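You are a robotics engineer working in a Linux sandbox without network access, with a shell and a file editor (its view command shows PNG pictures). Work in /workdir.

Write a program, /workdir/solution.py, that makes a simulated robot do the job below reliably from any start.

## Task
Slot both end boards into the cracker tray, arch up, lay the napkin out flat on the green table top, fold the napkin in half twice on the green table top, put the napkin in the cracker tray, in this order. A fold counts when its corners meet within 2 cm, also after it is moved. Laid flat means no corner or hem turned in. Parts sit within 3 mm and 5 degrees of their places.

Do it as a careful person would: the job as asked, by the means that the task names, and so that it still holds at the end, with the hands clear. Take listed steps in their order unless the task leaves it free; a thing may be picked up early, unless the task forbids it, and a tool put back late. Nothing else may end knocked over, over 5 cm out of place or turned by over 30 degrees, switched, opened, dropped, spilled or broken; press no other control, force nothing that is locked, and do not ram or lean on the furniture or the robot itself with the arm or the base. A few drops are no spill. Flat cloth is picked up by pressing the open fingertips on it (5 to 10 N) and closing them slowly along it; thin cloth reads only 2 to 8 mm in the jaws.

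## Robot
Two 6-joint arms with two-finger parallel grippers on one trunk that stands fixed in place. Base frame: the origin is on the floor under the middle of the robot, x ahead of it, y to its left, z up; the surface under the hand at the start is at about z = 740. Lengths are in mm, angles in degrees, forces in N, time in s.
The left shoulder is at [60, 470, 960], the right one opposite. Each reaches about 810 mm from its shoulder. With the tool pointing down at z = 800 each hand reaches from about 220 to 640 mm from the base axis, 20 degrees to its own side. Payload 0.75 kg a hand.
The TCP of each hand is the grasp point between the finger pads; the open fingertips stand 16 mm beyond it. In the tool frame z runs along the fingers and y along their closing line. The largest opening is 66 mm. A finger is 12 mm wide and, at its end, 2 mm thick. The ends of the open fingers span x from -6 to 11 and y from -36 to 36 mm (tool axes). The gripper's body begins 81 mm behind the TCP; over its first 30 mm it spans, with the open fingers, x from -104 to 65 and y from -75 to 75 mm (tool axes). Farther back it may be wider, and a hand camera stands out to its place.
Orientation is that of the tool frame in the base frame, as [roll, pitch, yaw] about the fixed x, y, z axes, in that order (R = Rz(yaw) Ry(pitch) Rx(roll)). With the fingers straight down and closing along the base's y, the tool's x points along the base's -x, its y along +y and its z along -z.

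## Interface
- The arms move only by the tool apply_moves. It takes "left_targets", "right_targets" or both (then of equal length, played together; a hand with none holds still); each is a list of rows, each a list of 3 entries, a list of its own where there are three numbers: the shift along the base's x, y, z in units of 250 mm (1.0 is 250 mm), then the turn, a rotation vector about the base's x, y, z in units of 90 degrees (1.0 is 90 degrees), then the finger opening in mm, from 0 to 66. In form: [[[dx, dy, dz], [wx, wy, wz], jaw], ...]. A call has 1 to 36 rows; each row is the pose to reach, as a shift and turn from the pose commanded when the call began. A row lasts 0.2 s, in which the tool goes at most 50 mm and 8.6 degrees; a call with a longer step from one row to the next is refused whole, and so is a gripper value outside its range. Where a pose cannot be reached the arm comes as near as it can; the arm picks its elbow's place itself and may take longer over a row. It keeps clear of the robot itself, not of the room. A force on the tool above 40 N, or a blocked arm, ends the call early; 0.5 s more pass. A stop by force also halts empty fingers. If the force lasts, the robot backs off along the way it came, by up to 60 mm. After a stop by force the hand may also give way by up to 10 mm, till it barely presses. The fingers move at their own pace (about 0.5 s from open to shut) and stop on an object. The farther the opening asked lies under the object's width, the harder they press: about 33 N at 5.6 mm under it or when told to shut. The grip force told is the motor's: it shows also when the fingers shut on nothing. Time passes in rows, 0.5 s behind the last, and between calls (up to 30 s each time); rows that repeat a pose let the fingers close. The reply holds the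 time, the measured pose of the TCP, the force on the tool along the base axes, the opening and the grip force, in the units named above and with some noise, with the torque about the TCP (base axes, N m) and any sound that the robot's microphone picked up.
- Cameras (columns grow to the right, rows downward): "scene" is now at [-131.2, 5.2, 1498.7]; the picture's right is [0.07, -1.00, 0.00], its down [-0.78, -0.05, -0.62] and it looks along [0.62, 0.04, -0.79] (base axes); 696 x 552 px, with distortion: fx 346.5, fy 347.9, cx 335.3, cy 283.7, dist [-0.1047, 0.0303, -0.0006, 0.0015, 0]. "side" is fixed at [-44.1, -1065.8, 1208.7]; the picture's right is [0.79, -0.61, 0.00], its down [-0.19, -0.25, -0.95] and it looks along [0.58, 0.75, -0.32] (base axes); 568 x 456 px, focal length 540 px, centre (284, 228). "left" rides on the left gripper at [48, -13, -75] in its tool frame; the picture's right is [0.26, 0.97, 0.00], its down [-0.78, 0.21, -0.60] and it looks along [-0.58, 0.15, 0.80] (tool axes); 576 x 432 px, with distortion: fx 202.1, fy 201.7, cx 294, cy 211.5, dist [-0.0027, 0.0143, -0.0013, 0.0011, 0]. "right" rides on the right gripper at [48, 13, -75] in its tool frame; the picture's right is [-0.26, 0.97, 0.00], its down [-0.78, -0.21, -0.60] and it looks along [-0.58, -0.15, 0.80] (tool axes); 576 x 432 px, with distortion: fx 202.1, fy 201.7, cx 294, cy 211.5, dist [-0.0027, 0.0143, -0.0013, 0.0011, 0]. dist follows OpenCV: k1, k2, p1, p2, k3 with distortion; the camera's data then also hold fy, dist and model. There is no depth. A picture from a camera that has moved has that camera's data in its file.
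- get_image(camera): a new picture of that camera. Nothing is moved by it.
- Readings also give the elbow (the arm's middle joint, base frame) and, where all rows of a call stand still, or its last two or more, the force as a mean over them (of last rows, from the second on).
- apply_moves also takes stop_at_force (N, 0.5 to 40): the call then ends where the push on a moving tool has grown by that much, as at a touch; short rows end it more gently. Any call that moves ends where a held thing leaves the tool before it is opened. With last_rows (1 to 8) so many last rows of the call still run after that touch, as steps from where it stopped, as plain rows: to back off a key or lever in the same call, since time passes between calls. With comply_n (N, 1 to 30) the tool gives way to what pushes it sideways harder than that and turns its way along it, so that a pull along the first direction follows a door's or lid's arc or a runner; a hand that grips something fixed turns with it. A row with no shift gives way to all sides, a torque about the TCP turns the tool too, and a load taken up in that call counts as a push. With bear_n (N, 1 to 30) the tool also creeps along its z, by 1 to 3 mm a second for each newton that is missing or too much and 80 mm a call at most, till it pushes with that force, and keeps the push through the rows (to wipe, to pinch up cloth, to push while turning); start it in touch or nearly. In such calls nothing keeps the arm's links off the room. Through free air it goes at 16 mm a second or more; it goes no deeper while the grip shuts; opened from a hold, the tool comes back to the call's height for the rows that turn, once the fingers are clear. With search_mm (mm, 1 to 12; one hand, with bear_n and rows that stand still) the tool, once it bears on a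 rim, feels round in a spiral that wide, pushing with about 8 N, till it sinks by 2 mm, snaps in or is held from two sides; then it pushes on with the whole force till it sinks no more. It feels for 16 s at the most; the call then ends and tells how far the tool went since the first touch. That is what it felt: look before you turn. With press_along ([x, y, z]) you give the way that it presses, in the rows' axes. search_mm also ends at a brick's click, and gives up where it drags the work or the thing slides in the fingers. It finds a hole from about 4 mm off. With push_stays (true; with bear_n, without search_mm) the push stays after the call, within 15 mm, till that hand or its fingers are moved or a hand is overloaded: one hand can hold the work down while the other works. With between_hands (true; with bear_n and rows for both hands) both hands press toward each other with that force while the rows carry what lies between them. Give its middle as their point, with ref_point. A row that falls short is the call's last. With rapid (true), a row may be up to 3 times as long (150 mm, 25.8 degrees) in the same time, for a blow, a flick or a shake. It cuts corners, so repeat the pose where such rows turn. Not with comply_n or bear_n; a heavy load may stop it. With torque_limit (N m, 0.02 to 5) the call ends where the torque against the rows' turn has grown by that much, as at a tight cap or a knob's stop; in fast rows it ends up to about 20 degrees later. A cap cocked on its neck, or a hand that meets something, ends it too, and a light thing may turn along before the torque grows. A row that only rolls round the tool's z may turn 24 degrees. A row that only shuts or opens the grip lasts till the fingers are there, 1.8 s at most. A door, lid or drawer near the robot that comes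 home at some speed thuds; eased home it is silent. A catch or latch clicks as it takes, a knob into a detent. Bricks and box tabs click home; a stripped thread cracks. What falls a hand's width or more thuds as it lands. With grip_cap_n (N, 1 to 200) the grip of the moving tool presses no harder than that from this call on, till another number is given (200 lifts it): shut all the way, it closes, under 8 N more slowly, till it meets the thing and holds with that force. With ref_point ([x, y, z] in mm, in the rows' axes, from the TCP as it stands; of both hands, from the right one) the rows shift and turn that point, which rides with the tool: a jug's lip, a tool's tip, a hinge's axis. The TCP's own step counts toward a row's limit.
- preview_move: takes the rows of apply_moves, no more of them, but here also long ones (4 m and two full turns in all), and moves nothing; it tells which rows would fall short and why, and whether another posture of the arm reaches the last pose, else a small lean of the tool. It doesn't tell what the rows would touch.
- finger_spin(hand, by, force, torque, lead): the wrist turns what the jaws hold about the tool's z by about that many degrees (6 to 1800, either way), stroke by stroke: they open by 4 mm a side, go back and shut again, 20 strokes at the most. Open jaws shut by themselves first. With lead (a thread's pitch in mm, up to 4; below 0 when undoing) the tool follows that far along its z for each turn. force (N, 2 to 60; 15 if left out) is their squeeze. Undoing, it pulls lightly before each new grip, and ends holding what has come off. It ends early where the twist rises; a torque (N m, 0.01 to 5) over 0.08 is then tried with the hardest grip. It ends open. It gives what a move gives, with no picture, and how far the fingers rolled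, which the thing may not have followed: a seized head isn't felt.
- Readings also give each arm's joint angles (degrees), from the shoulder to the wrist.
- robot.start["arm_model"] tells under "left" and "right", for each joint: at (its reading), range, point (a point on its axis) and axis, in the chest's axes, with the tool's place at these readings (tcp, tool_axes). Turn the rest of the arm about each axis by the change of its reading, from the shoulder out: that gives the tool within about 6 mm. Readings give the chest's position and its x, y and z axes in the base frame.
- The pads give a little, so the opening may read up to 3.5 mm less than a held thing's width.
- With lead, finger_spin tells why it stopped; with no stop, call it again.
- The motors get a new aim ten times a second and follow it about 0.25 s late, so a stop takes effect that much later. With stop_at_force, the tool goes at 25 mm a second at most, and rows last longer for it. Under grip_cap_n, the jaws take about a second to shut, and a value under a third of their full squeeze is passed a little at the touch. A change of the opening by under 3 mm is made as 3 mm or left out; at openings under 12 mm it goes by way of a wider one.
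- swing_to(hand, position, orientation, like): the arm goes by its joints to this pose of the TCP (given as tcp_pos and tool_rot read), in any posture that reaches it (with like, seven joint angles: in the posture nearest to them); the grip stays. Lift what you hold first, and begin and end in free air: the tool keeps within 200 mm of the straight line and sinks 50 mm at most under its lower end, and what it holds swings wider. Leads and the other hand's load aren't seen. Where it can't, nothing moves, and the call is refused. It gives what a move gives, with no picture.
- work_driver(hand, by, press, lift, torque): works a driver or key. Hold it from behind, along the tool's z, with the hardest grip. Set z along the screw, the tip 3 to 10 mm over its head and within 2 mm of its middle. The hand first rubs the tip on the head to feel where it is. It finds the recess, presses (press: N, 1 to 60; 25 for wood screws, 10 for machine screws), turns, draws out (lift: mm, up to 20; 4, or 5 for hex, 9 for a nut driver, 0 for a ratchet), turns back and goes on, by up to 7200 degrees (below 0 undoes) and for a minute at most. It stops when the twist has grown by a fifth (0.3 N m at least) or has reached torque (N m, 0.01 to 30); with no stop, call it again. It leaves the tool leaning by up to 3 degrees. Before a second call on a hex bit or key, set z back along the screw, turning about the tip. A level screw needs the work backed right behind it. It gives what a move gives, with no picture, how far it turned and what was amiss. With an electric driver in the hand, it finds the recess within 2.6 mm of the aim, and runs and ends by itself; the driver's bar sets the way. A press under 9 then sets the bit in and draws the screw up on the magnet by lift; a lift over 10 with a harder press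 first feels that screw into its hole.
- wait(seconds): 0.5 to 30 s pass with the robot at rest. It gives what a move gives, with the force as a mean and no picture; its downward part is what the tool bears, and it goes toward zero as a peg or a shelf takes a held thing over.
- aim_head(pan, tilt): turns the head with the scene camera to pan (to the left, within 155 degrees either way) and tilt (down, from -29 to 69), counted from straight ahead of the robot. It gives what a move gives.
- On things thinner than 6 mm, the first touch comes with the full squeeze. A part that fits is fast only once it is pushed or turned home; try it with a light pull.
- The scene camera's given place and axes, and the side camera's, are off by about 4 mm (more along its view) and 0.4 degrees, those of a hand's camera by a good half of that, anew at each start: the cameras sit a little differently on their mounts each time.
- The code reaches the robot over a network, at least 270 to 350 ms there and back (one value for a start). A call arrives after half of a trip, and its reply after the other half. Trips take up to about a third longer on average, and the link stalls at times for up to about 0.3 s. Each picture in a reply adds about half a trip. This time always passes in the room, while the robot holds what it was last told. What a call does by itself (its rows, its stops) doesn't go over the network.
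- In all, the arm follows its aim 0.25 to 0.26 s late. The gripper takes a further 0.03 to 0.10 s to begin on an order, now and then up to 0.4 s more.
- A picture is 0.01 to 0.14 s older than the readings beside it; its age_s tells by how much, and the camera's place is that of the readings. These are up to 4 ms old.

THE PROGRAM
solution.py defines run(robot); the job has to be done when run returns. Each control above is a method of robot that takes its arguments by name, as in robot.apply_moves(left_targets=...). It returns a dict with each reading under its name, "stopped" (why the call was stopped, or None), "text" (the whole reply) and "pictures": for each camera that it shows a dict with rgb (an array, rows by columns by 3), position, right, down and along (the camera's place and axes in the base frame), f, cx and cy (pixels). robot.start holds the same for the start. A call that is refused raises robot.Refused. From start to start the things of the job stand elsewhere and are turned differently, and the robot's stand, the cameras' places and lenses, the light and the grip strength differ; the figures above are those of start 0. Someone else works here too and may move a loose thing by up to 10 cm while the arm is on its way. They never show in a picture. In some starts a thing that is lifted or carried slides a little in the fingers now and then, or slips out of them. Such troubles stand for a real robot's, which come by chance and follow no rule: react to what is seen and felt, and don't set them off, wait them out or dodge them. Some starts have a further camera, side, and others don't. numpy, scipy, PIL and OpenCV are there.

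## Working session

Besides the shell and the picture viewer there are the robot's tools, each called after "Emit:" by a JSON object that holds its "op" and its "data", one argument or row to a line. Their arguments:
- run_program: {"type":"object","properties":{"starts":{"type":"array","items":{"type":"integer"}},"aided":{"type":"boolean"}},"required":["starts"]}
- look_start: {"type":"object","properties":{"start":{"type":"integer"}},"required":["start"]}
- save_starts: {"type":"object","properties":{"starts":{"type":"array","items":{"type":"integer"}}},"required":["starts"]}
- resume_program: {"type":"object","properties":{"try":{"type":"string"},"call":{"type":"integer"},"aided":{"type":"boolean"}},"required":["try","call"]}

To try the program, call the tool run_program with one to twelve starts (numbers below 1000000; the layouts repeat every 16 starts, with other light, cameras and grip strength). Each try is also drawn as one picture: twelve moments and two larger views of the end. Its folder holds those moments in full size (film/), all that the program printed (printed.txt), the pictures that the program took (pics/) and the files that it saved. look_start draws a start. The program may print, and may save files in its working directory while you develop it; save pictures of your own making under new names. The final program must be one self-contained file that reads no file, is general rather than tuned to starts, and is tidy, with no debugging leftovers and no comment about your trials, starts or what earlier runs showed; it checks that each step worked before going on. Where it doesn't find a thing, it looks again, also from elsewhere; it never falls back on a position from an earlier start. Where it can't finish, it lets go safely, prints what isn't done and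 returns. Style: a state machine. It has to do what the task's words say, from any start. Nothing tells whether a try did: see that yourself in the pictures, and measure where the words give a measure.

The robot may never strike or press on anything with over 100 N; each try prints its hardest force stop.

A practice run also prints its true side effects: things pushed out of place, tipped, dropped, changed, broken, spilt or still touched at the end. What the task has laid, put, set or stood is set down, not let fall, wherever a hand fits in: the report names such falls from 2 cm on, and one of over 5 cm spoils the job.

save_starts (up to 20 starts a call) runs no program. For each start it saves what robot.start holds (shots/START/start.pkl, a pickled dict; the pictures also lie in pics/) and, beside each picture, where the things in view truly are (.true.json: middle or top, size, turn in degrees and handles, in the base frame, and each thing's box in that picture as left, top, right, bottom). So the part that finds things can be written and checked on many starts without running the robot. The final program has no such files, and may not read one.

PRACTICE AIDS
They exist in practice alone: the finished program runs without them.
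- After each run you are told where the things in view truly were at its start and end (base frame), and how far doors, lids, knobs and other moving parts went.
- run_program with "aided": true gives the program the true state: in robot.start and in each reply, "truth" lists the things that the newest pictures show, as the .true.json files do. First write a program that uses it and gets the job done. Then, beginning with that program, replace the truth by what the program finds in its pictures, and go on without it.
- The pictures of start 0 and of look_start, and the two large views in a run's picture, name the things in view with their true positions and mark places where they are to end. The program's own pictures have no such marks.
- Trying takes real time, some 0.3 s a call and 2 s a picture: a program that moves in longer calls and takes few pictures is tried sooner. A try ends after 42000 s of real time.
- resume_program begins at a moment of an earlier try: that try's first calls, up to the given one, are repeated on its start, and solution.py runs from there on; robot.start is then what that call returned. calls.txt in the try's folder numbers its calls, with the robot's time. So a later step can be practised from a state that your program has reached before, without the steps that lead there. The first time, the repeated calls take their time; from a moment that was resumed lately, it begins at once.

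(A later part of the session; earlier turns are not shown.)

```bash
cd /workdir; cat src/i_hands.py src/j_job.py
```

```text
# ---------------------------------------------------------------- handling cloth

PINCH_FORCE, THINNEST_CLOTH, THICKEST_CLOTH, HEM_DIP = 12.0, 1.0, 16.0, 5.0


def holds_cloth(arm):
    return arm.jaw == 0 and THINNEST_CLOTH < arm.gap <= THICKEST_CLOTH


class Hands:
    """What the fingers do with cloth."""

    def __init__(self, rig):
        self.rig = rig

    def approach(self, poses, jaw):
        self.rig.travel({arm: shifted(T, UP * 45) for arm, T in poses.items()}, jaw=jaw, height=860)
        self.rig.move({arm: shifted(T, UP * (arm.floor + 12)) for arm, T in poses.items()}, speed=120)
        self.rig.move({arm: shifted(T, UP * (arm.floor + 3)) for arm, T in poses.items()}, speed=50)

    def feel_floor(self, arms):
        """Notes the height at which the fingertips read when they bear on the table."""
        for arm in arms:
            edge = apply(arm.pose, box([-1.0, 9.4], [0.0], [TIP]))[:, 2].min() - TABLE_Z - 0.5
            arm.floor = float(np.clip(edge, -7.0, arm.floor + 4.0))

    def bear(self, rows, force):
        """Bears on the table through rows of (pose, opening) for each arm."""
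        return self.rig.play({arm: [(arm.joints(T), jaw) for T, jaw in steps] for arm, steps in rows.items()},
                             bear_n=force, press_along=DOWN)

    @staticmethod
    def righted(arm, angle):
        """The arm's pose, tipped by as much of this angle as a row and the arm's reach allow."""
        poses = (tipped(arm.pose, part * np.clip(angle, -7, 7)) for part in (1.0, 0.7, 0.4))
        return next((T for T in poses if arm.slack(T) > 0), arm.pose)

    def pinch(self, arms, gap, force):
        """Bears on the cloth with both open fingertips alike and shuts them; returns the arms that hold nothing."""
        self.bear({arm: [(arm.pose, gap)] * 3 for arm in arms}, force)
        level = {arm: self.righted(arm, -1.3 * tilt_of(arm.pose)) for arm in arms}
        self.bear({arm: [(T, gap)] * 3 + [(T, 0.0)] for arm, T in level.items()}, force)
        if any(arm.gap > THICKEST_CLOTH for arm in arms):
            self.bear({arm: [(arm.pose, 0.0)] for arm in arms}, force)
        self.feel_floor(arms)
        return [arm for arm in arms if not holds_cloth(arm)]

    def take(self, poses, lip=None):
        """Pinches the cloth with these poses, one maybe on the lip to this side, and lifts it a little.

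        A hand that misses tries once more. Returns the poses in which the fingertips came down.
        """
        self.approach(poses, PINCH_GAP)
        if lip is not None:
            arm = max(poses, key=lambda arm: tip_of(poses[arm]) @ lip)
            self.tread_hem(arm, poses[arm], lip)
        landed = {arm: arm.pose for arm in poses}
        empty = self.pinch(poses, PINCH_GAP, PINCH_FORCE)
        if empty:
            self.bear({arm: [(arm.pose, PINCH_GAP + 8)] for arm in empty}, 6)
            empty = self.pinch(empty, PINCH_GAP + 8, PINCH_FORCE + 4)
        if empty:
            self.unpinch(poses)
            raise Setback("the fingers did not get hold of the napkin")
        self.follow({arm: [shifted(arm.pose, UP * 18)] for arm in poses}, speed=80)
        return landed

    def hem_miss(self, arm, outward, level):
        """The shift and the turn that would bring the fingertips onto the lip of the hem that the hand's camera shows."""
        hem = find_hem(self.rig.look(arm), np.r_[touch_of(arm.pose)[:2], level], outward)
        if hem is None:
            raise Setback("the hem is not to be seen from the hand")
        return (hem[0] - LIP_INSET) * outward, wrap(bearing(outward) + hem[1] - tool_yaw(arm.pose), 180)

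    def tread_hem(self, arm, T, outward):
        """Sets both fingertips, which hover near this pose, down just inside a hem."""
        level = TABLE_Z + arm.floor
        for attempt in range(5):
            shift, slant = self.hem_miss(arm, outward, level)
            if attempt and np.linalg.norm(shift) < 1.5 and abs(slant) < 4:
                return
            aside = (touch_of(T) - touch_of(arm.pose)) - outward * ((touch_of(T) - touch_of(arm.pose)) @ outward)
            point = np.r_[(touch_of(arm.pose) + shift + aside)[:2], level]
            T = about_tips(T, UP * np.clip(wrap(tool_yaw(arm.pose) + slant - tool_yaw(T)), -8, 8))
            T = shifted(T, point - touch_of(T))
            if attempt:
                self.rig.move({arm: shifted(arm.pose, UP * 10)}, speed=50)
            self.rig.move({arm: [shifted(T, UP * height) for height in (10, 3)]}, speed=40, hold=1)
            self.bear({arm: [(arm.pose, arm.jaw)] * 4}, 5)
            self.feel_floor([arm])
            level = touch_of(arm.pose)[2]
        raise Setback("the fingertips did not get onto the hem")

    def follow(self, paths, first=0, last=None, **options):
        """Moves along a stretch of planned paths with the cloth in the fingers."""
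        reply = self.rig.move({arm: path[first:last] for arm, path in paths.items()}, **options)
        if not all(map(holds_cloth, paths)):
            raise Setback("the napkin slipped from the fingers")
        if reply["stopped"] or any(apart(arm.pose, path[first:last][-1])[0] > 40 for arm, path in paths.items()):
            raise Setback("the hands fell short with the napkin")

    def lay_fold(self, paths, travel):
        """Lifts cloth by its fold line, lets it come to rest, lays it down and lets go."""
        self.follow(paths, 0, -4, speed=130, hold=3)
        self.follow(paths, -4, None, speed=110)
        self.release(paths, 14 * travel)

    def lay_out(self, paths, travel):
        """Lays down cloth that hangs from near its leading end, and draws that straight with the leading fingertips."""
        self.follow(paths, 0, -6, speed=130, hold=3)
        self.follow(paths, -6, -3, speed=110)
        self.follow(paths, -3, -1, speed=60)
        self.bear({arm: [(arm.pose, 0.0)] * 2 for arm in paths}, 4)
        rows = {}
        for arm, (*_, down, end) in paths.items():
            first = self.righted(arm, -HEM_DIP * np.sign(down[:3, 1] @ travel) - tilt_of(arm.pose))
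            end = shifted(end, UP * (tip_of(first) - tip_of(end))[2])
            last = next((T for T in [tipped(end, tilt_of(first) - tilt_of(end))] if arm.slack(T) > 0), end)
            rows[arm] = [(first, 0.0)] + [(blend(first, last, part), DRAW_GAP) for part in (0, 0.25, 0.5, 0.75, 1, 1)]
        self.bear(rows, 4)
        self.rise(paths)

    def stretch(self, moving, holding):
        """Draws one hand away from the other until the cloth between them is taut."""
        pair = Pair({arm: arm.pose for arm in (moving, holding)})
        outward = pair.outward(moving)
        if pair.span < WHOLE_SPAN - 20:
            self.rig.move({moving: [shifted(moving.pose, outward * step) for step in (-8, 3)]}, speed=50, hold=1)
            self.rig.move({moving: shifted(moving.pose, outward * (WHOLE_SPAN - pair.span))}, speed=25, stop_at_force=5)
        if not (holds_cloth(moving) and holds_cloth(holding)):
            raise Setback("the napkin slipped from the fingers")

    def rise(self, arms, sweep=(0.0, 0.0, 0.0)):
        self.rig.move({arm: [arm.nearest(shifted(arm.pose, sweep + UP * height)) for height in (6, 70)] for arm in arms}, speed=110)

    def release(self, arms, sweep=(0.0, 0.0, 0.0)):
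        """Opens the fingers a little and draws them off the cloth."""
        self.rig.grip(arms, 16.0)
        self.rise(arms, sweep)

    def unpinch(self, arms):
        """Opens the fingers on the table, so that they smooth out what they had drawn up, and lifts them."""
        self.bear({arm: [(arm.pose, 0.0)] * 2 + [(arm.pose, PINCH_GAP)] for arm in arms}, 5)
        self.rise(arms)

    def draw(self, strokes):
        """Sets the fingertips on the cloth and slides it along the table: for each arm a first pose and a shift."""
        self.approach({arm: first for arm, (first, _) in strokes.items()}, STROKE_GAP)
        self.bear({arm: [(arm.pose, STROKE_GAP)] * 2 for arm in strokes}, 4)
        self.rig.move({arm: shifted(arm.pose, shift) for arm, (_, shift) in strokes.items()},
                      speed=100, hold=1, bear_n=4, press_along=DOWN)
        self.rise(strokes)


# ---------------------------------------------------------------- the job

class Job:
    """The state machine: each state is a method that returns the name of the next."""

    def __init__(self, robot):
        self.rig = Rig(robot)
        self.arms = self.left, self.right = self.rig.left, self.rig.right
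        self.joiner, self.hands = Joiner(self.rig, self.right), Hands(self.rig)
        self.tray, self.seated, self.racked = None, [], [-1, 1]
        self.table, self.cloth, self.home, self.goal = None, None, None, None
        self.leading, self.pulled, self.open_sides = np.zeros(3), [], []
        self.slot, self.rack_moved, self.setbacks = None, pose(), {}

    def run(self):
        state = "orient"
        while state != "done":
            try:
                state = getattr(self, state)()
            except Setback as setback:
                print(f"{state}: {setback}")
                self.setbacks[state] = self.setbacks.get(state, 0) + 1
                if self.setbacks[state] > 4:
                    break

    def park(self, *arms):
        """Takes the hands up and aside, out of the scene camera's view of the table."""
        goals = {arm: tool_pose([270, 480 if arm is self.left else -520, 1080], 180) for arm in arms}
        goals = {arm: T for arm, T in goals.items() if apart(arm.pose, T)[0] > 30}
        if goals:
            self.rig.travel(goals)

    def survey(self):
        """A picture of the table, with the tray's place brought up to date."""
        shot = self.rig.look()
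        if self.tray is not None:
            tray = tray_bodies(self.tray[0].frame.world, self.seated)
            if best_fit([shot], [tray], outline=(5, 3), edge=(2, 1.5))[1] > 0.55:
                self.tray = tray
                return shot
        T = find_tray(shot, self.seated)
        if T is None:
            raise Setback("the tray is not to be seen")
        self.tray = tray_bodies(T, self.seated)
        return shot

    def orient(self):
        """Finds the tray, and calibrates both arms and all cameras on it."""
        rig, left, right = self.rig, self.left, self.right
        self.park(left, right)
        rig.call("aim_head", pan=0.0, tilt=52.0)
        self.survey()
        tray = self.tray[0].frame.world
        middle, views = tray[:3, 3] + UP * 20, []
        for group in ([(right, middle + [-80, -40, 350], 180, 8), (left, [380, 330, 1000], 90, 52)],
                      [(right, middle + [-60, 230, 260], 90, 48)],
                      [(right, middle + [40, -120, 280], 90, 0), (left, [450, 150, 1000], 45, 50)],
                      [(right, middle + [-100, -200, 300], 230, 45), (left, [330, 20, 1000], 100, 45)]):
            rig.travel({arm: arm.nearest(viewing_pose(middle, np.array(eye), yaw, slant)) for arm, eye, yaw, slant in group})
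            for arm, *_ in group:
                shot = rig.look(arm, 15, 5)
                mount = measure_mount(shot, arm)
                if fit([shot], [Body(TRAY, Frame(tray))], outline=(40, 30, 20, 10, 5)).min() > 0.5:
                    views.append((arm, arm.q.copy(), shot, mount))
        self.park(left, right)
        self.tray = tray_bodies(calibrate(rig, rig.look(), views, tray), ())
        return "fetch_board"

    def fetch_board(self):
        """Takes the nearest board out of the rack."""
        self.park(self.right)
        shot = self.survey()
        rack = find_rack(shot, self.racked, self.tray)
        if rack is None:
            raise Setback("the rack is not to be seen")
        self.slot = self.free_slots(rack[0].frame.world)[0]
        rack = self.joiner.take(rack, *plan_fetch(self.right, rack, self.tray, self.slot), self.tray)
        table = Table(shot, self.tray[0].frame.world)
        move, T = plan_pull(self.right, rack, self.joiner.grip, self.tray, table, self.rack_moved)
        if not np.allclose(move, pose()):
            self.joiner.pull(T)
            self.rack_moved = self.rack_moved @ move
        self.racked = self.racked[1:]
        self.joiner.lift()
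        return "seat_board"

    def free_slots(self, rack):
        """The empty slots, the one farther from the rack first."""
        tray = self.tray[0].frame.world
        return sorted({-1, 1} - set(self.seated), key=lambda side: -apart(tray @ slot_pose(side), rack)[0])

    def seat_board(self):
        """Slots the board in the hand into the tray."""
        if self.setbacks.get("seat_board"):
            self.survey()
        ways = ways_to_seat(self.right, self.right.pose, self.joiner.grip, self.tray, self.slot)
        if not ways:
            raise Setback("the slot is out of reach")
        tray = self.joiner.seat(self.tray, ways[0][1], self.seated)
        self.seated.append(self.slot)
        self.tray = tray_bodies(tray[0].frame.world, self.seated)
        return "fetch_board" if self.racked else "spread"

    def view_napkin(self):
        self.park(*self.arms)
        self.table = Table(self.survey(), self.tray[0].frame.world)
        if self.table.cloth is None:
            raise Setback("the napkin is not to be seen")
        self.cloth = Cloth(self.table)
        return self.table, self.cloth

    def spread(self):
        """Looks at the napkin and decides how to get it flat."""
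        table, cloth = self.view_napkin()
        self.home, self.open_sides = free_middle(table), []
        if cloth.flaws(table.near) < 1 + 0.15 * len(self.pulled):
            return "fold"
        if cloth.nearly_open and len(self.pulled) < 3:
            return "smooth"
        self.goal = self.home
        return "drag" if np.linalg.norm(cloth.middle - self.home) > 130 else "hang"

    def drag(self):
        """Slides the napkin over the table by its foremost part, which also loosens a heap."""
        strokes = plan_drag(self.table, self.cloth, self.arms, self.goal)
        if strokes is None:
            raise Setback("the napkin is out of reach")
        self.hands.draw(strokes)
        self.leading = np.zeros(3)
        return "spread"

    def hang(self):
        """Lifts the napkin by the ends of its most hem-like edge, stretches it and lays it out."""
        margin = CORNER_INSET + 5 * self.setbacks.get("hang", 0) % 15
        plan = plan_hang(self.table, self.cloth, self.arms, self.home, self.leading, margin)
        if plan is None:
            self.goal = self.home + [0, 220, 0]
            return "drag"
        poses, way = plan
        self.hands.take(poses)
        paths = plan_lift(self.table, self.pair(), self.home)
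        if paths is None:
            raise Setback("the napkin cannot be lifted")
        self.hands.follow(paths, speed=130, hold=2)
        self.hands.stretch(self.left, self.right)
        lay, paths = plan_opening(self.table, self.pair(), self.home, way)
        self.hands.lay_out(paths, lay.travel)
        self.leading, self.pulled = lay.travel, []
        return "spread"

    def smooth(self):
        """Pulls the hem straight that needs it most, with the fingertips on its two corners."""
        plan = plan_smoothing(self.table, self.cloth, self.arms, self.pulled)
        if plan is None:
            return "hang"
        self.hands.draw(plan[0])
        self.pulled.append(plan[1])
        return "spread"

    def set_down(self):
        """Lays what the hands still hold of the napkin on the free middle of the table."""
        holding = [arm for arm in self.arms if holds_cloth(arm)]
        if holding and max(arm.tip[2] for arm in holding) > TABLE_Z + 70:
            self.park(*(arm for arm in self.arms if arm not in holding))
            middle, paths = np.mean([arm.tip for arm in holding], axis=0), None
            for reach in (1.0, 0.5, 0.0):
                first, last = self.home + [90 * reach, 0, middle[2] - TABLE_Z], self.home + [-110 * reach, 0, 10]
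                paths = paths or self.table.carry({arm: arm.pose for arm in holding}, [
                    {arm: (arm.tip + first + part * (last - first) - middle, tool_yaw(arm.pose), DOWN) for arm in holding}
                    for part in (0.0, 0.5, 1.0)])
            self.rig.move(paths or {arm: arm.nearest(shifted(arm.pose, UP * (TABLE_Z + 70 - middle[2]))) for arm in holding},
                          speed=110)
        low = [arm for arm in self.arms if arm in holding or arm.tip[2] < TABLE_Z + 30]
        if low:
            self.hands.release(low)
        return "spread"

    def pair(self):
        return Pair({arm: arm.pose for arm in self.arms})

    def fold(self):
        """Pinches the napkin's middle line at both ends, lifts it and lays the doubled cloth down."""
        open_side = self.open_sides[0] if self.open_sides else None
        poses, lay, paths = plan_fold(self.table, self.arms, self.cloth.corners, open_side)
        if open_side is None:
            upper = rot_z(Pair(poses).line - lay.line) @ -lay.travel
            self.hands.take({arm: shifted(T, upper * (LIP + UPPER_GAIN) / 2) for arm, T in poses.items()})
        else:
            across = heading(Pair(poses).line)
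            landed = self.hands.take(poses, across * np.sign(across @ open_side))
            paths = lay_paths(self.table, Pair(landed, ease=0.0), lay, lay.fold_course()) or paths
        self.hands.lay_fold(paths, lay.travel)
        self.open_sides = [rot_z(lay.line - Pair(poses).line) @ side for side in self.open_sides] + [-lay.travel]
        return "check_fold"

    def check_fold(self):
        self.view_napkin()
        return "fold" if len(self.open_sides) < 2 else "stow"

    def stow(self):
        """Carries the folded napkin by the corner where its four corners lie, and lays it in the tray."""
        cloth = self.cloth
        k = np.argmax(cloth.corners @ sum(self.open_sides))
        T, lay, paths = plan_stowing(self.table, self.right, cloth.corners[k],
                                     unit(cloth.corners[k - 2] - cloth.corners[k]), self.tray[0].frame.world)
        self.hands.take({self.right: T})
        self.hands.lay_out(paths, lay.travel)
        return "inspect"

    def inspect(self):
        self.park(*self.arms)
        self.survey()
        return "done"


def run(robot):
    Job(robot).run()
```

```bash
cd /workdir; cat dev/lab.py dev/trace.py dev/e36.py dev/harness.py; cat build.sh
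```

```text
def ticket(name):
    k=0
    while True:
        try: os.mkdir('/tmp/tick_%s_%d'%(name,k)); return k
        except FileExistsError: k+=1
def truec(): return np.array(R.thing('napkin')[0]['own_corners'],float) if R.thing('napkin') else np.array([[460,271,741],[553,-64,741],[555,-66,746],[466,269,741.]])
def hems():
    C=truec(); return [round(math.dist(C[k][:2],C[(k+1)%4][:2])) for k in range(4)]
def trial(J,arm,point,along,gap,force,closing,dip=0,lift=55,back=True):
    H=J.hands; T=min(J.table.stances(arm,point,along),key=lambda o:o[0])[1]
    h0=hems(); H.approach({arm:T},gap)
    H.bear({arm:[(arm.pose,gap)]*3},force)
    s=np.sign(T[:3,1]@heading(along))
    L=H.righted(arm,-1.3*tilt_of(arm.pose)-dip*s)
    rows=[(L,gap)]*3+[(L,g) for g in (np.linspace(gap,0,closing+1)[1:])]
    H.bear({arm:rows},force); g1=arm.gap; h1=hems(); H.feel_floor([arm])
    P=arm.pose
    J.rig.move({arm:[shifted(P,UP*lift)]},speed=80,hold=1); g2=arm.gap
    line='gap %d F %d rows %d dip %d: hems %s -> %s -> %s gap %.1f/%.1f'%(gap,force,closing,dip,h0,h1,hems(),g1,g2)
    note('TRIAL',line,naps()); print(line)
    if back:
        J.rig.move({arm:[shifted(P,UP*3)]},speed=80)
        H.bear({arm:[(arm.pose,0.0)]*2+[(arm.pose,gap)]},max(force,5)); H.rise([arm]); note('undone',naps())
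def six(): return np.round([math.dist(truec()[a],truec()[b]) for a,b in ((0,1),(2,3),(0,3),(1,2),(0,2),(1,3))]).astype(int).tolist()
def take2(H,poses,gap,force,closing):
    H.approach(poses,gap)
    H.bear({arm:[(arm.pose,gap)]*3 for arm in poses},force)
    H.bear({arm:[(L,gap)]*3+[(L,g) for g in np.linspace(gap,0,closing+1)[1:]] for arm in poses for L in [H.righted(arm,-1.3*tilt_of(arm.pose))]},force)
    H.feel_floor(poses); out='pinch %s %s'%(six()[:4],[a.gap for a in poses])
    H.follow({arm: [shifted(arm.pose, UP * 30 + (arm.tip - tip_of(T)) * [1, 1, 0])] for arm, T in poses.items()}, speed=80)
    return out
def take3(H,poses,force=4,gap=66,mid=22,rise=0):
    H.approach(poses,gap)
    H.bear({arm:[(arm.pose,gap)]*3 for arm in poses},force)
    H.bear({arm:[(L,gap)]*3+[(L,mid)] for arm in poses for L in [H.righted(arm,-1.3*tilt_of(arm.pose))]},force)
    H.feel_floor(poses); out='mid %s'%(six()[:4],)
    if rise:
        H.rig.move({a:shifted(a.pose,UP*rise) for a in poses},speed=50,hold=1); H.rig.grip(poses,0)
    else: H.bear({arm:[(arm.pose,0.0)] for arm in poses},force)
    out+=' shut %s %s'%(six()[:4],[a.gap for a in poses])
    for k in range(2):
        jam=[a for a in poses if a.gap>9]
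        if not jam: break
        H.rig.move({a:shifted(a.pose,UP*3) for a in jam},jaw=18,speed=50,hold=1); H.rig.grip(jam,0)
        out+=' again %s %s'%(six()[:4],[a.gap for a in poses])
    H.follow({arm: [shifted(arm.pose, UP * 30 + (arm.tip - tip_of(T)) * [1, 1, 0])] for arm, T in poses.items()}, speed=80)
    return out
def hang_stow(J,inward):
    table,arm,tray=J.table,J.right,J.tray[0].frame.world; T=arm.pose; start=tip_of(T); plans=[]; L=205; high=TABLE_Z+LOW_THINGS+L+25
    for diagonal in yaw_of(tray) + np.array([45, 135, 225, 315]):
        lay = Lay(tray[:3, 3] + heading(diagonal) * 100, diagonal - 90, 1, 235)
        course = [place + UP * TRAY_FLOOR for place in lay.places(lay.descent(L,(14,18))+[(0,8)])]
        over = np.array([course[0][0], course[0][1], high]); top = np.array([start[0], start[1], high]) + inward * 70
        swing = wrap(diagonal + 180 - bearing(inward))
        for swing in (swing, swing - 360 * np.sign(swing))[:1 + (abs(swing) > 120)]:
            marks = [(start + UP * 30, 0), (top, 0)] + [(top + part * (over - top), part) for part in (0.33, 0.67, 1)]
            paths = table.carry({arm: T}, [{arm: (place + UP * arm.floor, tool_yaw(T) + part * swing)} for place, part in marks + [(place, 1) for place in course]], 20)
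            if paths: plans.append((abs(swing) / 120 + 8 * (1 + paths[arm][-1][2, 2]), lay, paths))
    _,lay,paths=min(plans,key=lambda p:p[0]); H=J.hands
    H.follow(paths,0,2,speed=110,hold=2); print('hang',six(),naps()[:62],arm.gap); J.rig.look()
    H.follow(paths,2,-4,speed=120,hold=3); J.rig.look(); H.follow(paths,-4,None,speed=100); H.release(paths,10*lay.travel)
    J.park(*J.arms); J.rig.look(); print('tray',six(),naps()[:85])
def wedge_pose(arm,point,inward,lean,gap):
    """lower (outer) fingertip at point, fingers leaning toward inward"""
    b=bearing(inward); c=[touch_pose(np.array([point[0],point[1],TABLE_Z]),b+s,lean,b,gap) for s in (90,-90)]
    return max(c,key=lambda T:arm.slack(T)-max(abs(arm.joints(T)[5])-100,0)/5 if arm.slack(T)>0 else -99)
def rel(): 
    C=truec(); return [(C[3]-C[0]).round().astype(int).tolist(),(C[2]-C[1]).round().astype(int).tolist(),C[0].astype(int).tolist()]
def bite2(H,poses,sweeps,gap=42,force=8,dip=4):
    first={a:shifted(T,-sweeps.get(a,np.zeros(3))*gap/2) for a,T in poses.items()}
    gaps={a:gap if a in sweeps else PINCH_GAP for a in poses}
    H.approach(first,gaps); H.bear({a:[(a.pose,gaps[a])]*3 for a in poses},force)
    rows={}
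    for a in poses:
        s=sweeps.get(a,np.zeros(3)); want=dip*np.sign(a.pose[:3,1]@s)
        L=H.righted(a,(1.0 if a in sweeps else 1.3)*(want-tilt_of(a.pose)))
        rows[a]=[(L,gaps[a])]*3+[(shifted(L,s*gap/4),gaps[a]),(shifted(L,s*gap/2),0),(shifted(L,s*gap/2),0)]
    H.bear(rows,force); H.feel_floor(poses); out='shut %s %s'%(six()[:4],[a.gap for a in poses])
    for a in sweeps: H.rig.look(a)
    H.follow({arm: [shifted(arm.pose, UP * 30 + (arm.tip - tip_of(T)) * [1, 1, 0]*0)] for arm, T in poses.items()}, speed=80)
    return out
def fold2(J,gap=42,out=8,**k):
    H=J.hands; c=J.cloth.corners; m=(c+np.roll(c,-1,axis=0))/2
    E=sorted(min((m[[0,2]],m[[1,3]]),key=lambda e:np.linalg.norm(e[0]-e[1])),key=lambda e:e@J.open_sides[0]); inward=unit(E[0]-E[1])
    def grasp(table,arms,ends,insets,skews=0):
        found=[]
        for hem,cr in (arms,arms[::-1]):
            o={hem:[(c+(math.degrees(math.acos(-T[2,2]))/12)**2,T) for c,T in table.stances(hem,E[1]+inward*(gap-out),bearing(inward)) if table.bears(hem,shifted(T,-inward*gap/2),gap)>0],
               cr:table.stances(cr,E[0]-inward*CREASE_INSET,bearing(inward)+90)}
            found.append(best_together({a:o[a] for a in arms},24))
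        return min((f for f in found if f),key=lambda f:f[0],default=None)
    globals()['fold_grasp']=grasp
    poses,lay,paths=plan_fold(J.table,J.arms,c,J.open_sides[0]); note(posenote(poses))
    hem=min(poses,key=lambda a:np.linalg.norm(tip_of(poses[a])-E[1]))
    print(posenote(poses),bite2(H,poses,{hem:inward},gap,**k))
    H.follow(paths, 0, -4, speed=130, hold=3); print('air',naps()[:62],[a.gap for a in poses]); J.rig.look()
    H.follow(paths, -4, None, speed=110); H.release(paths,14*lay.travel)
    J.open_sides = [rot_z(lay.line - Pair(poses).line) @ side for side in J.open_sides] + [-lay.travel]
    J.view_napkin(); print('end',six(),naps()[:80]); keepjob(J)
def take4(H,poses,gaps,force=4,mid=24,tip=25,always=False):
    H.approach(poses,gaps)
    H.bear({a:[(a.pose,gaps[a])]*3 for a in poses},force)
    H.bear({a:[(L,gaps[a])]*3+[(L,mid)] for a in poses for L in [H.righted(a,-1.3*tilt_of(a.pose))]},force)
    H.feel_floor(poses); out='mid %s'%(six()[:4],); level={a:a.pose for a in poses}
    if not always:
        H.bear({a:[(a.pose,0.0)] for a in poses},force); out+=' shut %s %s'%(six()[:4],[a.gap for a in poses])
    for k in range(2):
        jam=[a for a in poses if a.gap>9]
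        if not jam: break
        T={a:max((shifted(tipped(level[a],s*tip*(1+.4*k)),UP*4) for s in (1,-1)),key=a.slack) for a in jam}
        H.rig.move(T,jaw=17,speed=50,hold=1); H.rig.grip(jam,0)
        out+=' tipped %s %s'%(six()[:4],[a.gap for a in poses]); H.rig.look(jam[0])
    H.follow({a:[shifted(level[a],UP*30+(tip_of(level[a])-tip_of(T))*[1,1,0])] for a,T in poses.items()},speed=80)
    return out+' up %s'%[a.gap for a in poses]
def fold2b(J,gaps,**k):
    H=J.hands; poses,lay,paths=plan_fold(J.table,J.arms,J.cloth.corners,J.open_sides[0])
    print(gaps,k,take4(H,poses,dict(zip(J.arms,gaps)),**k))
    H.follow(paths, 0, -4, speed=130, hold=3); print('air',naps()[:62],[a.gap for a in poses]); J.rig.look()
    H.follow(paths, -4, None, speed=110); print('laid',six()); H.release(paths,14*lay.travel)
    J.open_sides = [rot_z(lay.line - Pair(poses).line) @ side for side in J.open_sides] + [-lay.travel]
    J.view_napkin(); print('end',six(),naps()[:80]); keepjob(J)
def safe(f,*a,**k):
    try: f(*a,**k)
    except Exception as e: note('HOOK FAILED',repr(e))
def wrapm(owner,name,after=None,before=None):
    f=getattr(owner,name) if not isinstance(owner,dict) else owner[name]
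    def g(*a,**k):
        if before: safe(before,*a,**k)
        try: r=f(*a,**k)
        except Setback as e:
            note('SETBACK in',name,e); raise
        if after: safe(after,r,*a,**k)
        return r
    if isinstance(owner,dict): owner[name]=g
    else: setattr(owner,name,g)
def tb():
    return [(t['name'][:5],t['centre'],t['yaw'],t['tilt']) for n in ('cracker tray','end board') for t in R.thing(n)]
def keepjob(J):
    d=dict(head=J.rig.head_error,arms={a.name:(a.offsets,a.mount,a.side,a.jaw) for a in (J.left,J.right)},floor=(J.left.floor,J.right.floor),
      tray=None if J.tray is None else J.tray[0].frame.world,extra=None if J.tray is None else J.tray[0].frame.world,grip=J.joiner.grip,
      vars={k:v for k,v in vars(J).items() if k not in('rig','arms','left','right','joiner','hands','tray','table','cloth','plan')})
    try: pickle.dump(d,open('state_%d.pkl'%(len(R.log)-1),'wb'))
    except Exception as e: note('keep failed',e)
    R.save()
def restorejob(J,path):
    d=pickle.load(open(path,'rb')); restore(J.rig,path); vars(J).update(d.get('vars',{}))
    J.tray=tray_bodies(d['extra'],J.seated); J.joiner.grip=d.get('grip'); J.left.floor,J.right.floor=d.get('floor',(0,0))
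def trace_states():
    for n in STATES:
        wrapm(Job,n,before=lambda J,n=n:(note('=====',n),keepjob(J)))
STATES=[n for n in ('orient','fetch_board','seat_board','spread','drag','hang','set_down','smooth','fold','check_fold','stow','inspect','finish') if hasattr(Job,n)]
def watch_after(r,J,shots,free,others=()):
    held=[b for b in free if b.frame.parent is shots[0].hand]
    D=inverse(J.drift)@J.arm.pose
    note('watch',(r*100).round().tolist(),'drift',D[:3,3]-J.arm.pose[:3,3],turn_vector(J.drift[:3,:3].T))
    note('   fit',[(b.frame.world[:3,3].round(1).tolist(),round(yaw_of(b.frame.world),1)) for b in free],[b.frame.play.change for b in held],'true',tb())
wrapm(Joiner,'measure',watch_after)
wrapm(Joiner,'go',lambda r,J,path,**k:note('go err',(inverse(J.drift)@J.arm.pose)[:3,3]-path[-1][:3,3],turn_vector((inverse(J.drift)@J.arm.pose)[:3,:3]@path[-1][:3,:3].T),'F',J.arm.force,'gap',J.arm.gap))
wrapm(Joiner,'take',lambda r,J,*a:note('took gap',J.arm.gap,'F',J.arm.force,J.grip[:3,3],tb()))
wrapm(Joiner,'pull',lambda r,J,*a:note('pulled',tb()))
wrapm(Joiner,'lift',lambda r,J,*a:note('lifted',J.arm.gap,tb()))
wrapm(Joiner,'seat',lambda r,J,*a:note('seated',tb()))
wrapm(globals(),'plan_pull',lambda r,*a:note('plan pull',r[0][1,3],yaw_of(r[0])))
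wrapm(globals(),'calibrate',lambda r,rig,sc,views,t:note('calib',len(views),r[:3,3],yaw_of(r),rig.left.offsets,rig.right.offsets,tb()))
trace_states()
def nap():
    n=R.thing('napkin')
    return (n[0]['own_corners'],'top',n[0]['top_z'],'open',n[0]['lies_open']) if n else ('unseen',)
def naps():
    n=R.thing('napkin')
    if not n: return 'unseen'
    C=np.array(n[0]['own_corners']); D=spatial.distance.pdist(C)
    return ' '.join('(%d,%d,%d)'%(c[0],c[1],c[2]-740) for c in C)+' top %d open %.2f d %s'%(n[0]['top_z']-740,n[0]['lies_open'],np.sort(D).round().astype(int))
def st(arms): return ' '.join('%s tip %s F %s gap %.1f fl %.1f'%(a.name[0],a.tip.round(),a.force.round(),a.gap,a.floor) for a in arms)
def view_after(r,J):
    c=J.cloth; note('VIEW',naps()); note('   cloth',c.corners[:,:2].round().astype(int).tolist(),'len',c.lengths.round(),'blunt',c.blunt.round(),'rag',c.ragged.round(),'area %.2f skew %.0f flaws %.1f'%(c.share,c.skew,c.flaws(J.table.near)))
wrapm(Job,'view_napkin',view_after)
wrapm(Hands,'pinch',lambda r,H,poses,*a:note('pinch',st(poses),naps()))
wrapm(Hands,'follow',lambda r,H,paths,*a,**k:note('follow',st(paths),naps()))
wrapm(Hands,'release',lambda r,H,arms,*a,**k:note('released',naps()))
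wrapm(Hands,'draw',lambda r,H,paths,*a,**k:note('drawn',naps()))
wrapm(Hands,'unpinch',lambda r,H,arms,*a,**k:note('unpinched',naps()))
wrapm(Hands,'stretch',lambda r,H,a,b:(note('stretched',st([a,b]),'span %.0f'%np.linalg.norm(a.tip-b.tip)),H.rig.look()))
def posenote(poses): return ' '.join('%s %s yaw %.0f lean %.0f%s'%(a.name[0],tip_of(T)[:2].round(),tool_yaw(T),math.degrees(math.acos(min(-T[2,2],1))),' askew'*bool(askew(T))) for a,T in poses.items())
wrapm(Hands,'take',before=lambda H,poses,*a,**k:note('take',posenote(poses)))
wrapm(Hands,'draw',before=lambda H,S:note('stroke',*['%s by %s'%(posenote({a:T}),d[:2].round()) for a,(T,d) in S.items()]))
def laynote(lay): return 'end %s line %d travel %s run %d'%(lay.end[:2],lay.line,lay.travel[:2],lay.run)
wrapm(globals(),'plan_opening',lambda r,t,p,h,way:note('lay',laynote(r[0]),'FLIP' if r[0].way!=way else '',posenote({a:P[-1] for a,P in r[1].items()})))
wrapm(globals(),'plan_fold',lambda r,*a:note('lay',laynote(r[1])))
wrapm(Cloth,'edges',lambda r,*a:note('edges',[(round(float(c),1),a[:2].astype(int).tolist(),b[:2].astype(int).tolist()) for c,a,b in r[:3]]))
wrapm(Job,'inspect',lambda r,J:note('END',naps(),tb()))
def lips():
    C=truec(); out=[]
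    for a,b in ((0,1),(2,3),(0,3),(1,2)):
        if math.dist(C[a],C[b])<60:
            lo,hi=sorted((C[a],C[b]),key=lambda c:c[2]); out.append((lo-hi).round(1).tolist())
    return out
wrapm(Hands,'hem_miss',lambda r,H,a,o,l:note('hem miss %.1f slant %.1f'%(r[0]@o,r[1]),touch_of(a.pose),'tilt %.1f'%tilt_of(a.pose)))
def lay_fold(H,paths,travel):
    a,b=paths; two=getattr(H,'second',0)
    if two: H.rig.look(a)
    H.follow(paths, 0, -4, speed=130, hold=3); print('air',naps()[:66],[a.gap for a in paths],round(math.dist(a.tip,b.tip)))
    if two: H.rig.look(); H.rig.look(a)
    H.follow(paths, -4, None, speed=110); print('laid',six(),round(math.dist(a.tip,b.tip)))
    if two: H.rig.look(a); H.rig.look(b)
    H.release(paths,14*travel)
Hands.lay_fold=lay_fold
wrapm(Hands,'pinch',lambda r,H,arms,*a:(print('pinched',six()[:4],[a.gap for a in arms]),getattr(H,'second',0) and H.rig.look(H.rig.left)))
def experiment(R):
    J=Job(R); restorejob(J,'/workdir/runs/026_start0/state_59.pkl'); J.view_napkin(); globals()['next_carry']=lambda table,arm,lay,side,r:2*(1+lay.travel[1])
    J.fold(); J.check_fold(); print('fold1',lips(),J.open_sides[0]); J.hands.second=1
    J.fold(); J.check_fold(); print('end',six(),naps()[:80]); keepjob(J)


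# ================= dev harness (not part of the final program)
import pickle, time, traceback, os, sys
np.set_printoptions(precision=1, suppress=True, linewidth=200)
def _strip(r):
    r = dict(r)
    if r.get("pictures"): r["pictures"] = {k: {a: b for a, b in p.items() if a != "rgb"} for k, p in r["pictures"].items()}
    return r
class Recorder:
    def __init__(s, robot):
        s._r, s.start, s.Refused = robot, robot.start, robot.Refused
        s.log = [("start", {}, _strip(robot.start), 0)]; s.truth = robot.start.get("truth"); s.t0 = time.time(); s.time = robot.start.get("time", 0)
        s.out = open("dev.txt", "w")
    def __getattr__(s, name):
        def f(**k):
            t = time.time()
            try: r = getattr(s._r, name)(**k)
            except s.Refused as e:
                s.log.append((name, k, {"refused": str(e)}, time.time() - t)); s.note("REFUSED", name, str(e)[:300]); raise
            s.log.append((name, k, _strip(r), time.time() - t))
            if r.get("truth"): s.truth = r["truth"]
            s.time = r.get("time", s.time)
            if r.get("stopped"): s.note("  stopped:", str(r["stopped"])[:200])
            for l in r.get("text", "").split("\n"):
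                if "reach" in l or "sound" in l or "heard" in l: s.note("  text:", l[:200])
            return r
        return f
    def thing(s, name): return [t for t in s.truth or [] if t["name"] == name and "centre" in t]
    def note(s, *a):
        print("[%d t%.0f r%.0f]" % (len(s.log) - 1, s.time, time.time() - s.t0), *a, file=s.out); s.out.flush()
    def save(s): pickle.dump(s.log, open("log.pkl", "wb"))
R = None
def note(*a): R.note(*a)
def keep(rig, extra=None):
    pickle.dump(dict(head=rig.head_error, extra=extra, arms={a.name: (a.offsets, a.mount, a.side, a.jaw) for a in (rig.left, rig.right)}), open("state_%d.pkl" % (len(R.log) - 1), "wb"))
    R.note("kept state")
def restore(rig, path):
    d = pickle.load(open(path, "rb")); rig.head_error = d["head"]; rig.head_doubt=(1.0,0.12)
    for a in (rig.left, rig.right): a.offsets, a.mount, a.side, a.jaw = d["arms"][a.name]
    return d["extra"]
def run(robot):
    global R
    R = Recorder(robot)
    try: experiment(R)
    except Exception:
        R.note(traceback.format_exc()); print(traceback.format_exc()[-150:])
    finally:
        R.save(); print("calls", len(R.log) - 1, "sim %.0f real %.0f" % (R.time, time.time() - R.t0))
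#!/bin/bash
# build.sh            -> final program;  build.sh dev/x.py ... -> with harness and experiment
cd /workdir
if [ $# -eq 0 ]; then cat src/[a-z]_*.py > solution.py; else cat src/[a-z]_*.py dev/harness.py "$@" > solution.py; fi
python3 -m py_compile solution.py && rm -rf __pycache__; wc -l solution.py
```

```bash
cd /workdir; for r in runs/02[7-9]* runs/03[0-9]* runs/04[0-9]*; do echo "== $r"; grep -v "^calls" $r/printed.txt | cut -c1-190 | head -8; done 2>/dev/null | head -150
```

```text
== runs/027_start0
ticket 0 06:37:37
gap 66 F 12 rows 1 dip 0: hems [348, 3, 347, 6] -> [297, 21, 264, 20] -> [270, 19, 236, 22] gap 3.2/3.0
gap 66 F 4 rows 1 dip 0: hems [283, 8, 271, 20] -> [221, 14, 216, 21] -> [223, 15, 216, 25] gap 7.2/7.0
== runs/028_start0
ticket 1 06:42:35
gap 66 F 25 rows 1 dip 0: hems [348, 3, 347, 6] -> [298, 39, 262, 10] -> [289, 36, 250, 13] gap 3.4/3.0
gap 66 F 7 rows 14 dip 0: hems [337, 28, 306, 19] -> [299, 38, 255, 26] -> [277, 37, 229, 28] gap 3.4/3.2
== runs/029_start0
(66, 4, 1) pinch [303, 295, 11, 5] [11.0, 2.5]
air (387,-67,1) (398,-107,1) (511,-133,17) (504,-119,30) top 193 open 0.14 d [  [10.8, 2.5]
end [40, 20, 94, 126, 96, 128] (396,-61,1) (380,-97,8) (487,-31,4) (477,-14,1) top 32 open 0.30 d [ 20  40  94  96 126 128]
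== runs/030_start0
(66, 4, 14) pinch [304, 297, 10, 5] [11.2, 11.6]
air (318,-53,1) (398,-189,1) (526,-137,17) (518,-124,30) top 184 open 0.16 d [  [11.0, 11.4]
end [147, 43, 151, 246, 191, 224] (311,6,1) (283,-138,1) (500,-23,4) (462,-3,1) top 41 open 0.34 d [ 43 147 151 191 224 246]
== runs/031_start0
(66, 12, 14) pinch [303, 276, 15, 20] [6.8, 12.0]
air (516,-142,17) (532,-149,26) (552,-142,41) (525,-141,35) top 194 open 0.08 d [3.2, 11.4]
end [16, 20, 35, 26, 38, 29] (476,-30,1) (491,-26,1) (505,-5,5) (487,3,1) top 27 open 0.28 d [16 20 26 29 35 38]
== runs/032_start0
bear [347, 345] gap 65.5 z 4.0 F 7
40 [318, 316] gap 37.8 z 4.0 F 5
20 [297, 289] gap 18.8 z 4.1 F 6
0 [298, 281] gap 3.2 z 4.2 F 7
reopen [311, 296] gap 18.2 z 5.7 F -3
reshut [305, 276] gap 2.9 z 6.8 F 0
40 up [289, 258] gap 2.9 z 39.2 F -3
110 up [151, 120] gap 2.9 z 113.3 F -3
== runs/033_start0
{} mid [308, 298, 9, 6] shut [307, 291, 14, 8] [10.1, 4.2] again [313, 295, 16, 7] [10.1, 4.0] again [312, 294, 16, 7] [10.3, 4.0]
air (341,-53,1) (418,-165,1) (512,-118,35) (503,-111,32) top 183 o [1.7, 1.9]
end [150, 20, 146, 223, 161, 220] (331,21,1) (297,-125,2) (489,-12,2) (476,3,1) top 42 open 0.27 d [ 20 146 150 16
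regrip 1.9
hang [73, 35, 108, 112, 114, 128] (281,5,91) (337,-40,79) (380,58,111) (354,80,119) top 320 open 1.9
tray [50, 29, 99, 133, 120, 121] (360,-407,10) (385,-450,14) (460,-340,9) (431,-338,11) top 73 open 0.25 d [ 29  50  9
== runs/034_start0
{'rise': 7} mid [306, 302, 8, 5] shut [305, 295, 13, 5] [10.8, 10.8] again [307, 296, 14, 5] [10.4, 10.6] again [308, 296, 16, 5] [10.8, 10.6]
air (338,-64,1) (380,-181,1) (522,-137,12) (516,-133,26) top 182 o [11.0, 10.6]
end [136, 18, 154, 214, 169, 209] (332,-2,1) (318,-137,1) (500,-24,4) (486,-13,1) top 37 open 0.33 d [ 18 136 154 
regrip 1.7
hang [26, 49, 125, 59, 81, 103] (312,-16,82) (338,-15,77) (387,15,89) (425,22,119) top 315 ope 1.7
tray [13, 54, 171, 153, 148, 176] (367,-491,2) (361,-492,13) (492,-414,20) (480,-363,9) top 52 open 0.28 d [ 13  54 148
== runs/035_start0
bear (38, 30, 50) [[6, -2, 0], [2, -2, 5], [460, 271, 741]] gap 29.4 tip [432. 264. 751.] F [-9.  6. 14.]
swept [[6, 2, 0], [2, -2, 5], [462, 262, 741]] gap 29.4 tip [439. 240. 752.] F [-4.  2.  5.]
swept [[7, 3, 7], [2, -1, 5], [465, 244, 747]] gap 29.3 tip [448. 216. 752.] F [-4.  3.  7.]
shut [[-3, 11, 27], [2, -2, 4], [472, 229, 740]] gap 2.1 tip [448. 214. 747.] F [-4.  3.  7.]
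30 up [[-2, 9, 31], [2, -2, 4], [467, 229, 763]] gap 2.1 tip [443. 214. 771.] F [ 4. -2. -4.]
100 up [[-1, 5, 34], [1, -2, 4], [477, 209, 838]] gap 2.1 tip [453. 195. 846.] F [ 0.  1. -3.]
== runs/036_start0
bear (4, 46, 0) [[6, -2, 0], [2, -2, 5], [460, 271, 741]] gap 46.0 tip [431. 247. 742.] F [-5.  3. 12.]
shut [[-1, -1, 15], [5, 14, 5], [459, 266, 740]] gap 9.5 tip [435. 248. 744.] F [-1.  3. 10.]
30 up [[-7, -1, -3], [5, 14, 5], [456, 265, 769]] gap 1.7 tip [434. 246. 773.] F [ 0.  1. -3.]
100 up [[-5, -1, -5], [5, 13, 5], [460, 248, 842]] gap 1.7 tip [439. 229. 843.] F [ 0.  0. -3.]
== runs/037_start0
l [485.  98.] yaw 106 lean 0 r [381.  68.] yaw -164 lean 40 shut [337, 325, 15, 5] [1.5, 2.1]
air (328,-94,1) (412,-144,1) (531,-135,57) (486,-109,11) top 191 o [1.5, 1.9]
end [73, 41, 188, 118, 181, 136] (335,-91,1) (408,-91,1) (501,-18,3) (487,20,1) top 37 open 0.33 d [ 41  73 118 1
== runs/038_start0
l [494.  94.] yaw 106 lean 5 r [381.  68.] yaw 16 lean 35 shut [342, 318, 24, 8] [1.7, 2.1]
air (417,-68,1) (397,-128,1) (514,-116,26) (482,-88,3) top 184 ope [1.7, 2.1]
end [62, 16, 80, 123, 69, 130] (408,-31,1) (395,-87,24) (457,17,1) (469,19,12) top 38 open 0.28 d [ 16  62  69 
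== runs/039_start0
(66, 66) {} mid [315, 311, 7, 5] shut [305, 300, 6, 6] [11.0, 11.0] tipped [308, 300, 9, 7] [10.8, 11.0] tipped [307, 299, 9, 7] [9.5, 10.4] up [3.0, 2.9]
air (509,-124,13) (513,-134,16) (517,-139,18) (521,-118,33) top 18 [3.0, 2.9]
laid [2, 41, 36, 5, 7, 37]
end [2, 39, 36, 3, 5, 37] (479,-39,1) (480,-41,2) (481,-42,5) (486,-4,1) top 25 open 0.26 d [ 2  3  5 36 3
== runs/040_start0
fold1 [348, 347, 3, 2, 349, 346] (326,212,2) (325,-136,2) (327,-137,1) (328,210,1) top 10 open 
ridge [293, 333, 33, 19, 311, 316] 0.48 d [ 19  33 293 311 316 333]
scoop [293, 333, 33, 19, 311, 316] 0.0 [343.  41. 766.]
 "solution.py", line 1833, in follow
    raise Setback("the napkin slipped from the fingers")
<run_path>.Setback: the napkin slipped from the fingers

== runs/041_start0
shifted [305, 309, 2, 5, 310, 304] (318,194,2) (314,-111,3) (315,-116,1) (319,193,1) top 23 open 
took [302, 303, 2, 1, 303, 302]
air (286,-158,23) (304,-164,22) (310,-158,16) (297,-156,21) top 190 op [1.5, 1.7]
laid [28, 6, 26, 4, 32, 4]
end [29, 6, 27, 4, 33, 3] (285,-50,1) (305,-71,3) (307,-74,1) (304,-69,1) top 25 open 0.27 d [ 3  4  6 27 
== runs/042_start0
l [488.  38.] yaw 179 lean 15 r [340.  39.] yaw 179 lean 30
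zip 0 [348, 347, 3, 2] [340, 341, 1, 2] 8.0 [493.  33. 744.]
zip 38 [344, 345, 1, 2] [325, 327, 2, 2] 2.9 [458.  35. 744.]
zip 76 [329, 332, 4, 2] [293, 308, 15, 2] 2.7 [419.  34. 744.]
zip 112 [337, 345, 7, 2] [304, 326, 16, 6] 2.3 [380.  38. 744.]
free [321, 339, 13, 6] (348,190,2) (332,-131,3) (332,-137,1) (355,201,1) top 45 open 0.45
took [284, 308, 19, 5] [0.0, 2.5]
span 153
== runs/043_start0
l [488.  38.] yaw 179 lean 15 r [340.  39.] yaw 179 lean 30
down [344, 344, 3, 2]
half [318, 322, 2, 6] [2.1, 39.7]
shut [281, 304, 13, 16] [2.1, 2.3]
span 152
up [array([494.,  27., 764.]), array([342.,  44., 761.])] [2.1, 2.3]
air (293,205,30) (312,192,12) (423,133,1) (383,194,1) top 186 open 0.1 [2.1, 2.3] 145
laid [36, 70, 153, 91, 120, 117] 152
== runs/044_start0
l [558.  39.] yaw 179 lean 30 r [409.  40.] yaw -1 lean 40
C [341, 343, 1, 3] 0.0
down [341, 343, 1, 3] l tip [489.  35. 745.] F [ 2. -1.  7.] gap 0.0 fl 2.0 r tip [348.  41. 812.] F [ 0. -2.  7.] gap 46.0 fl 2.0
shut [335, 336, 1, 2] l tip [553.  33. 745.] F [-9.  7.  6.] gap 0.0 fl 2.1 r tip [411.  34. 798.] F [-3. -8.  1.] gap 0.0 fl 6.0
span 142
 "solution.py", line 1859, in follow
    raise Setback("the napkin slipped from the fingers")
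<run_path>.Setback: the napkin slipped from the fingers
== runs/045_start0
l [544.  38.] yaw 179 lean 25 r [395.  40.] yaw 179 lean 40
^^^
  File "solution.py", line 651, in travel
    raise Setback(f"the {arm.name} arm did not arrive")
<run_path>.Setback: the left arm did not arrive

== runs/046_start0
l [540.  38.] yaw 179 lean 25 r [391.  40.] yaw 179 lean 45
C [343, 343, 1, 1] 5.1
down [343, 343, 1, 1] l tip [494.  30. 745.] F [-1.  1.  8.] gap 5.1 fl 2.0 r tip [344.  44. 747.] F [-2. -6.  8.] gap 46.2 fl 2.0
shut [307, 322, 7, 10] l tip [538.  27. 744.] F [-8.  7.  7.] gap 1.7 fl 1.6 r tip [392.  46. 747.] F [-4. -7.  8.] gap 1.7 fl 3.1
span 147
up [array([539.,  35., 745.]), array([392.,  46., 747.])] [1.7, 1.7]
air (311,213,13) (324,186,1) (438,150,1) (424,227,1) top 183 open 0.13 [1.7, 1.9] 141
laid [18, 75, 138, 143, 156, 132] 150
== runs/047_start0
l [488.  38.] yaw 179 lean 20 r [333.  39.] yaw 179 lean 35 end [390. -34.] line 0 travel [-0. -1.] run 250
shifted [295, 300, 2, 8]
took [303, 312, 3, 9] l tip [495.  28. 744.] F [-2.  3. 14.] gap 8.4 fl 1.9 r tip [333.  43. 745.] F [ -6. -11.  13.] gap 0.0 fl 1.6
span 163
 "solution.py", line 1861, in follow
    raise Setback("the napkin slipped from the fingers")
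<run_path>.Setback: the napkin slipped from the fingers

== runs/048_start0
l [490.  38.] yaw 179 lean 10 r [346.  39.] yaw -1 lean 25 end [390. -34.] line 0 travel [-0. -1.] run 250
took [304, 329, 6, 22] l tip [496.  29. 743.] F [-3.  4. 13.] gap 2.7 fl 1.5 r tip [351.  48. 747.] F [-2. -5. 13.] gap 2.3 fl 4.0
span 147
up [array([495.,  30., 758.]), array([349.,  47., 757.])] [2.7, 2.1]
air (296,232,18) (308,200,11) (399,106,1) (408,176,1) top 182 open 0.1 [2.7, 2.1] 147
laid [44, 89, 97, 95, 118, 111] 146
end [47, 88, 99, 98, 122, 113] (302,117,1) (314,72,1) (412,65,0) (395,151,1) top 34 open 0.29 d [ 47  88  98  9
== runs/049_start0
M [300, 304, 2, 5] r tip [350.  46. 745.] F [-4. -7. 14.] gap 8.4 fl 3.4
took [302, 304, 3, 5] l tip [489.  39. 750.] F [-3.  2.  2.] gap 0.0 fl 5.5 r tip [342.  41. 754.] F [ 1.  3. -1.] gap 2.7 fl 3.4
span 147
 "solution.py", line 1861, in follow
    raise Setback("the napkin slipped from the fingers")
<run_path>.Setback: the napkin slipped from the fingers
```

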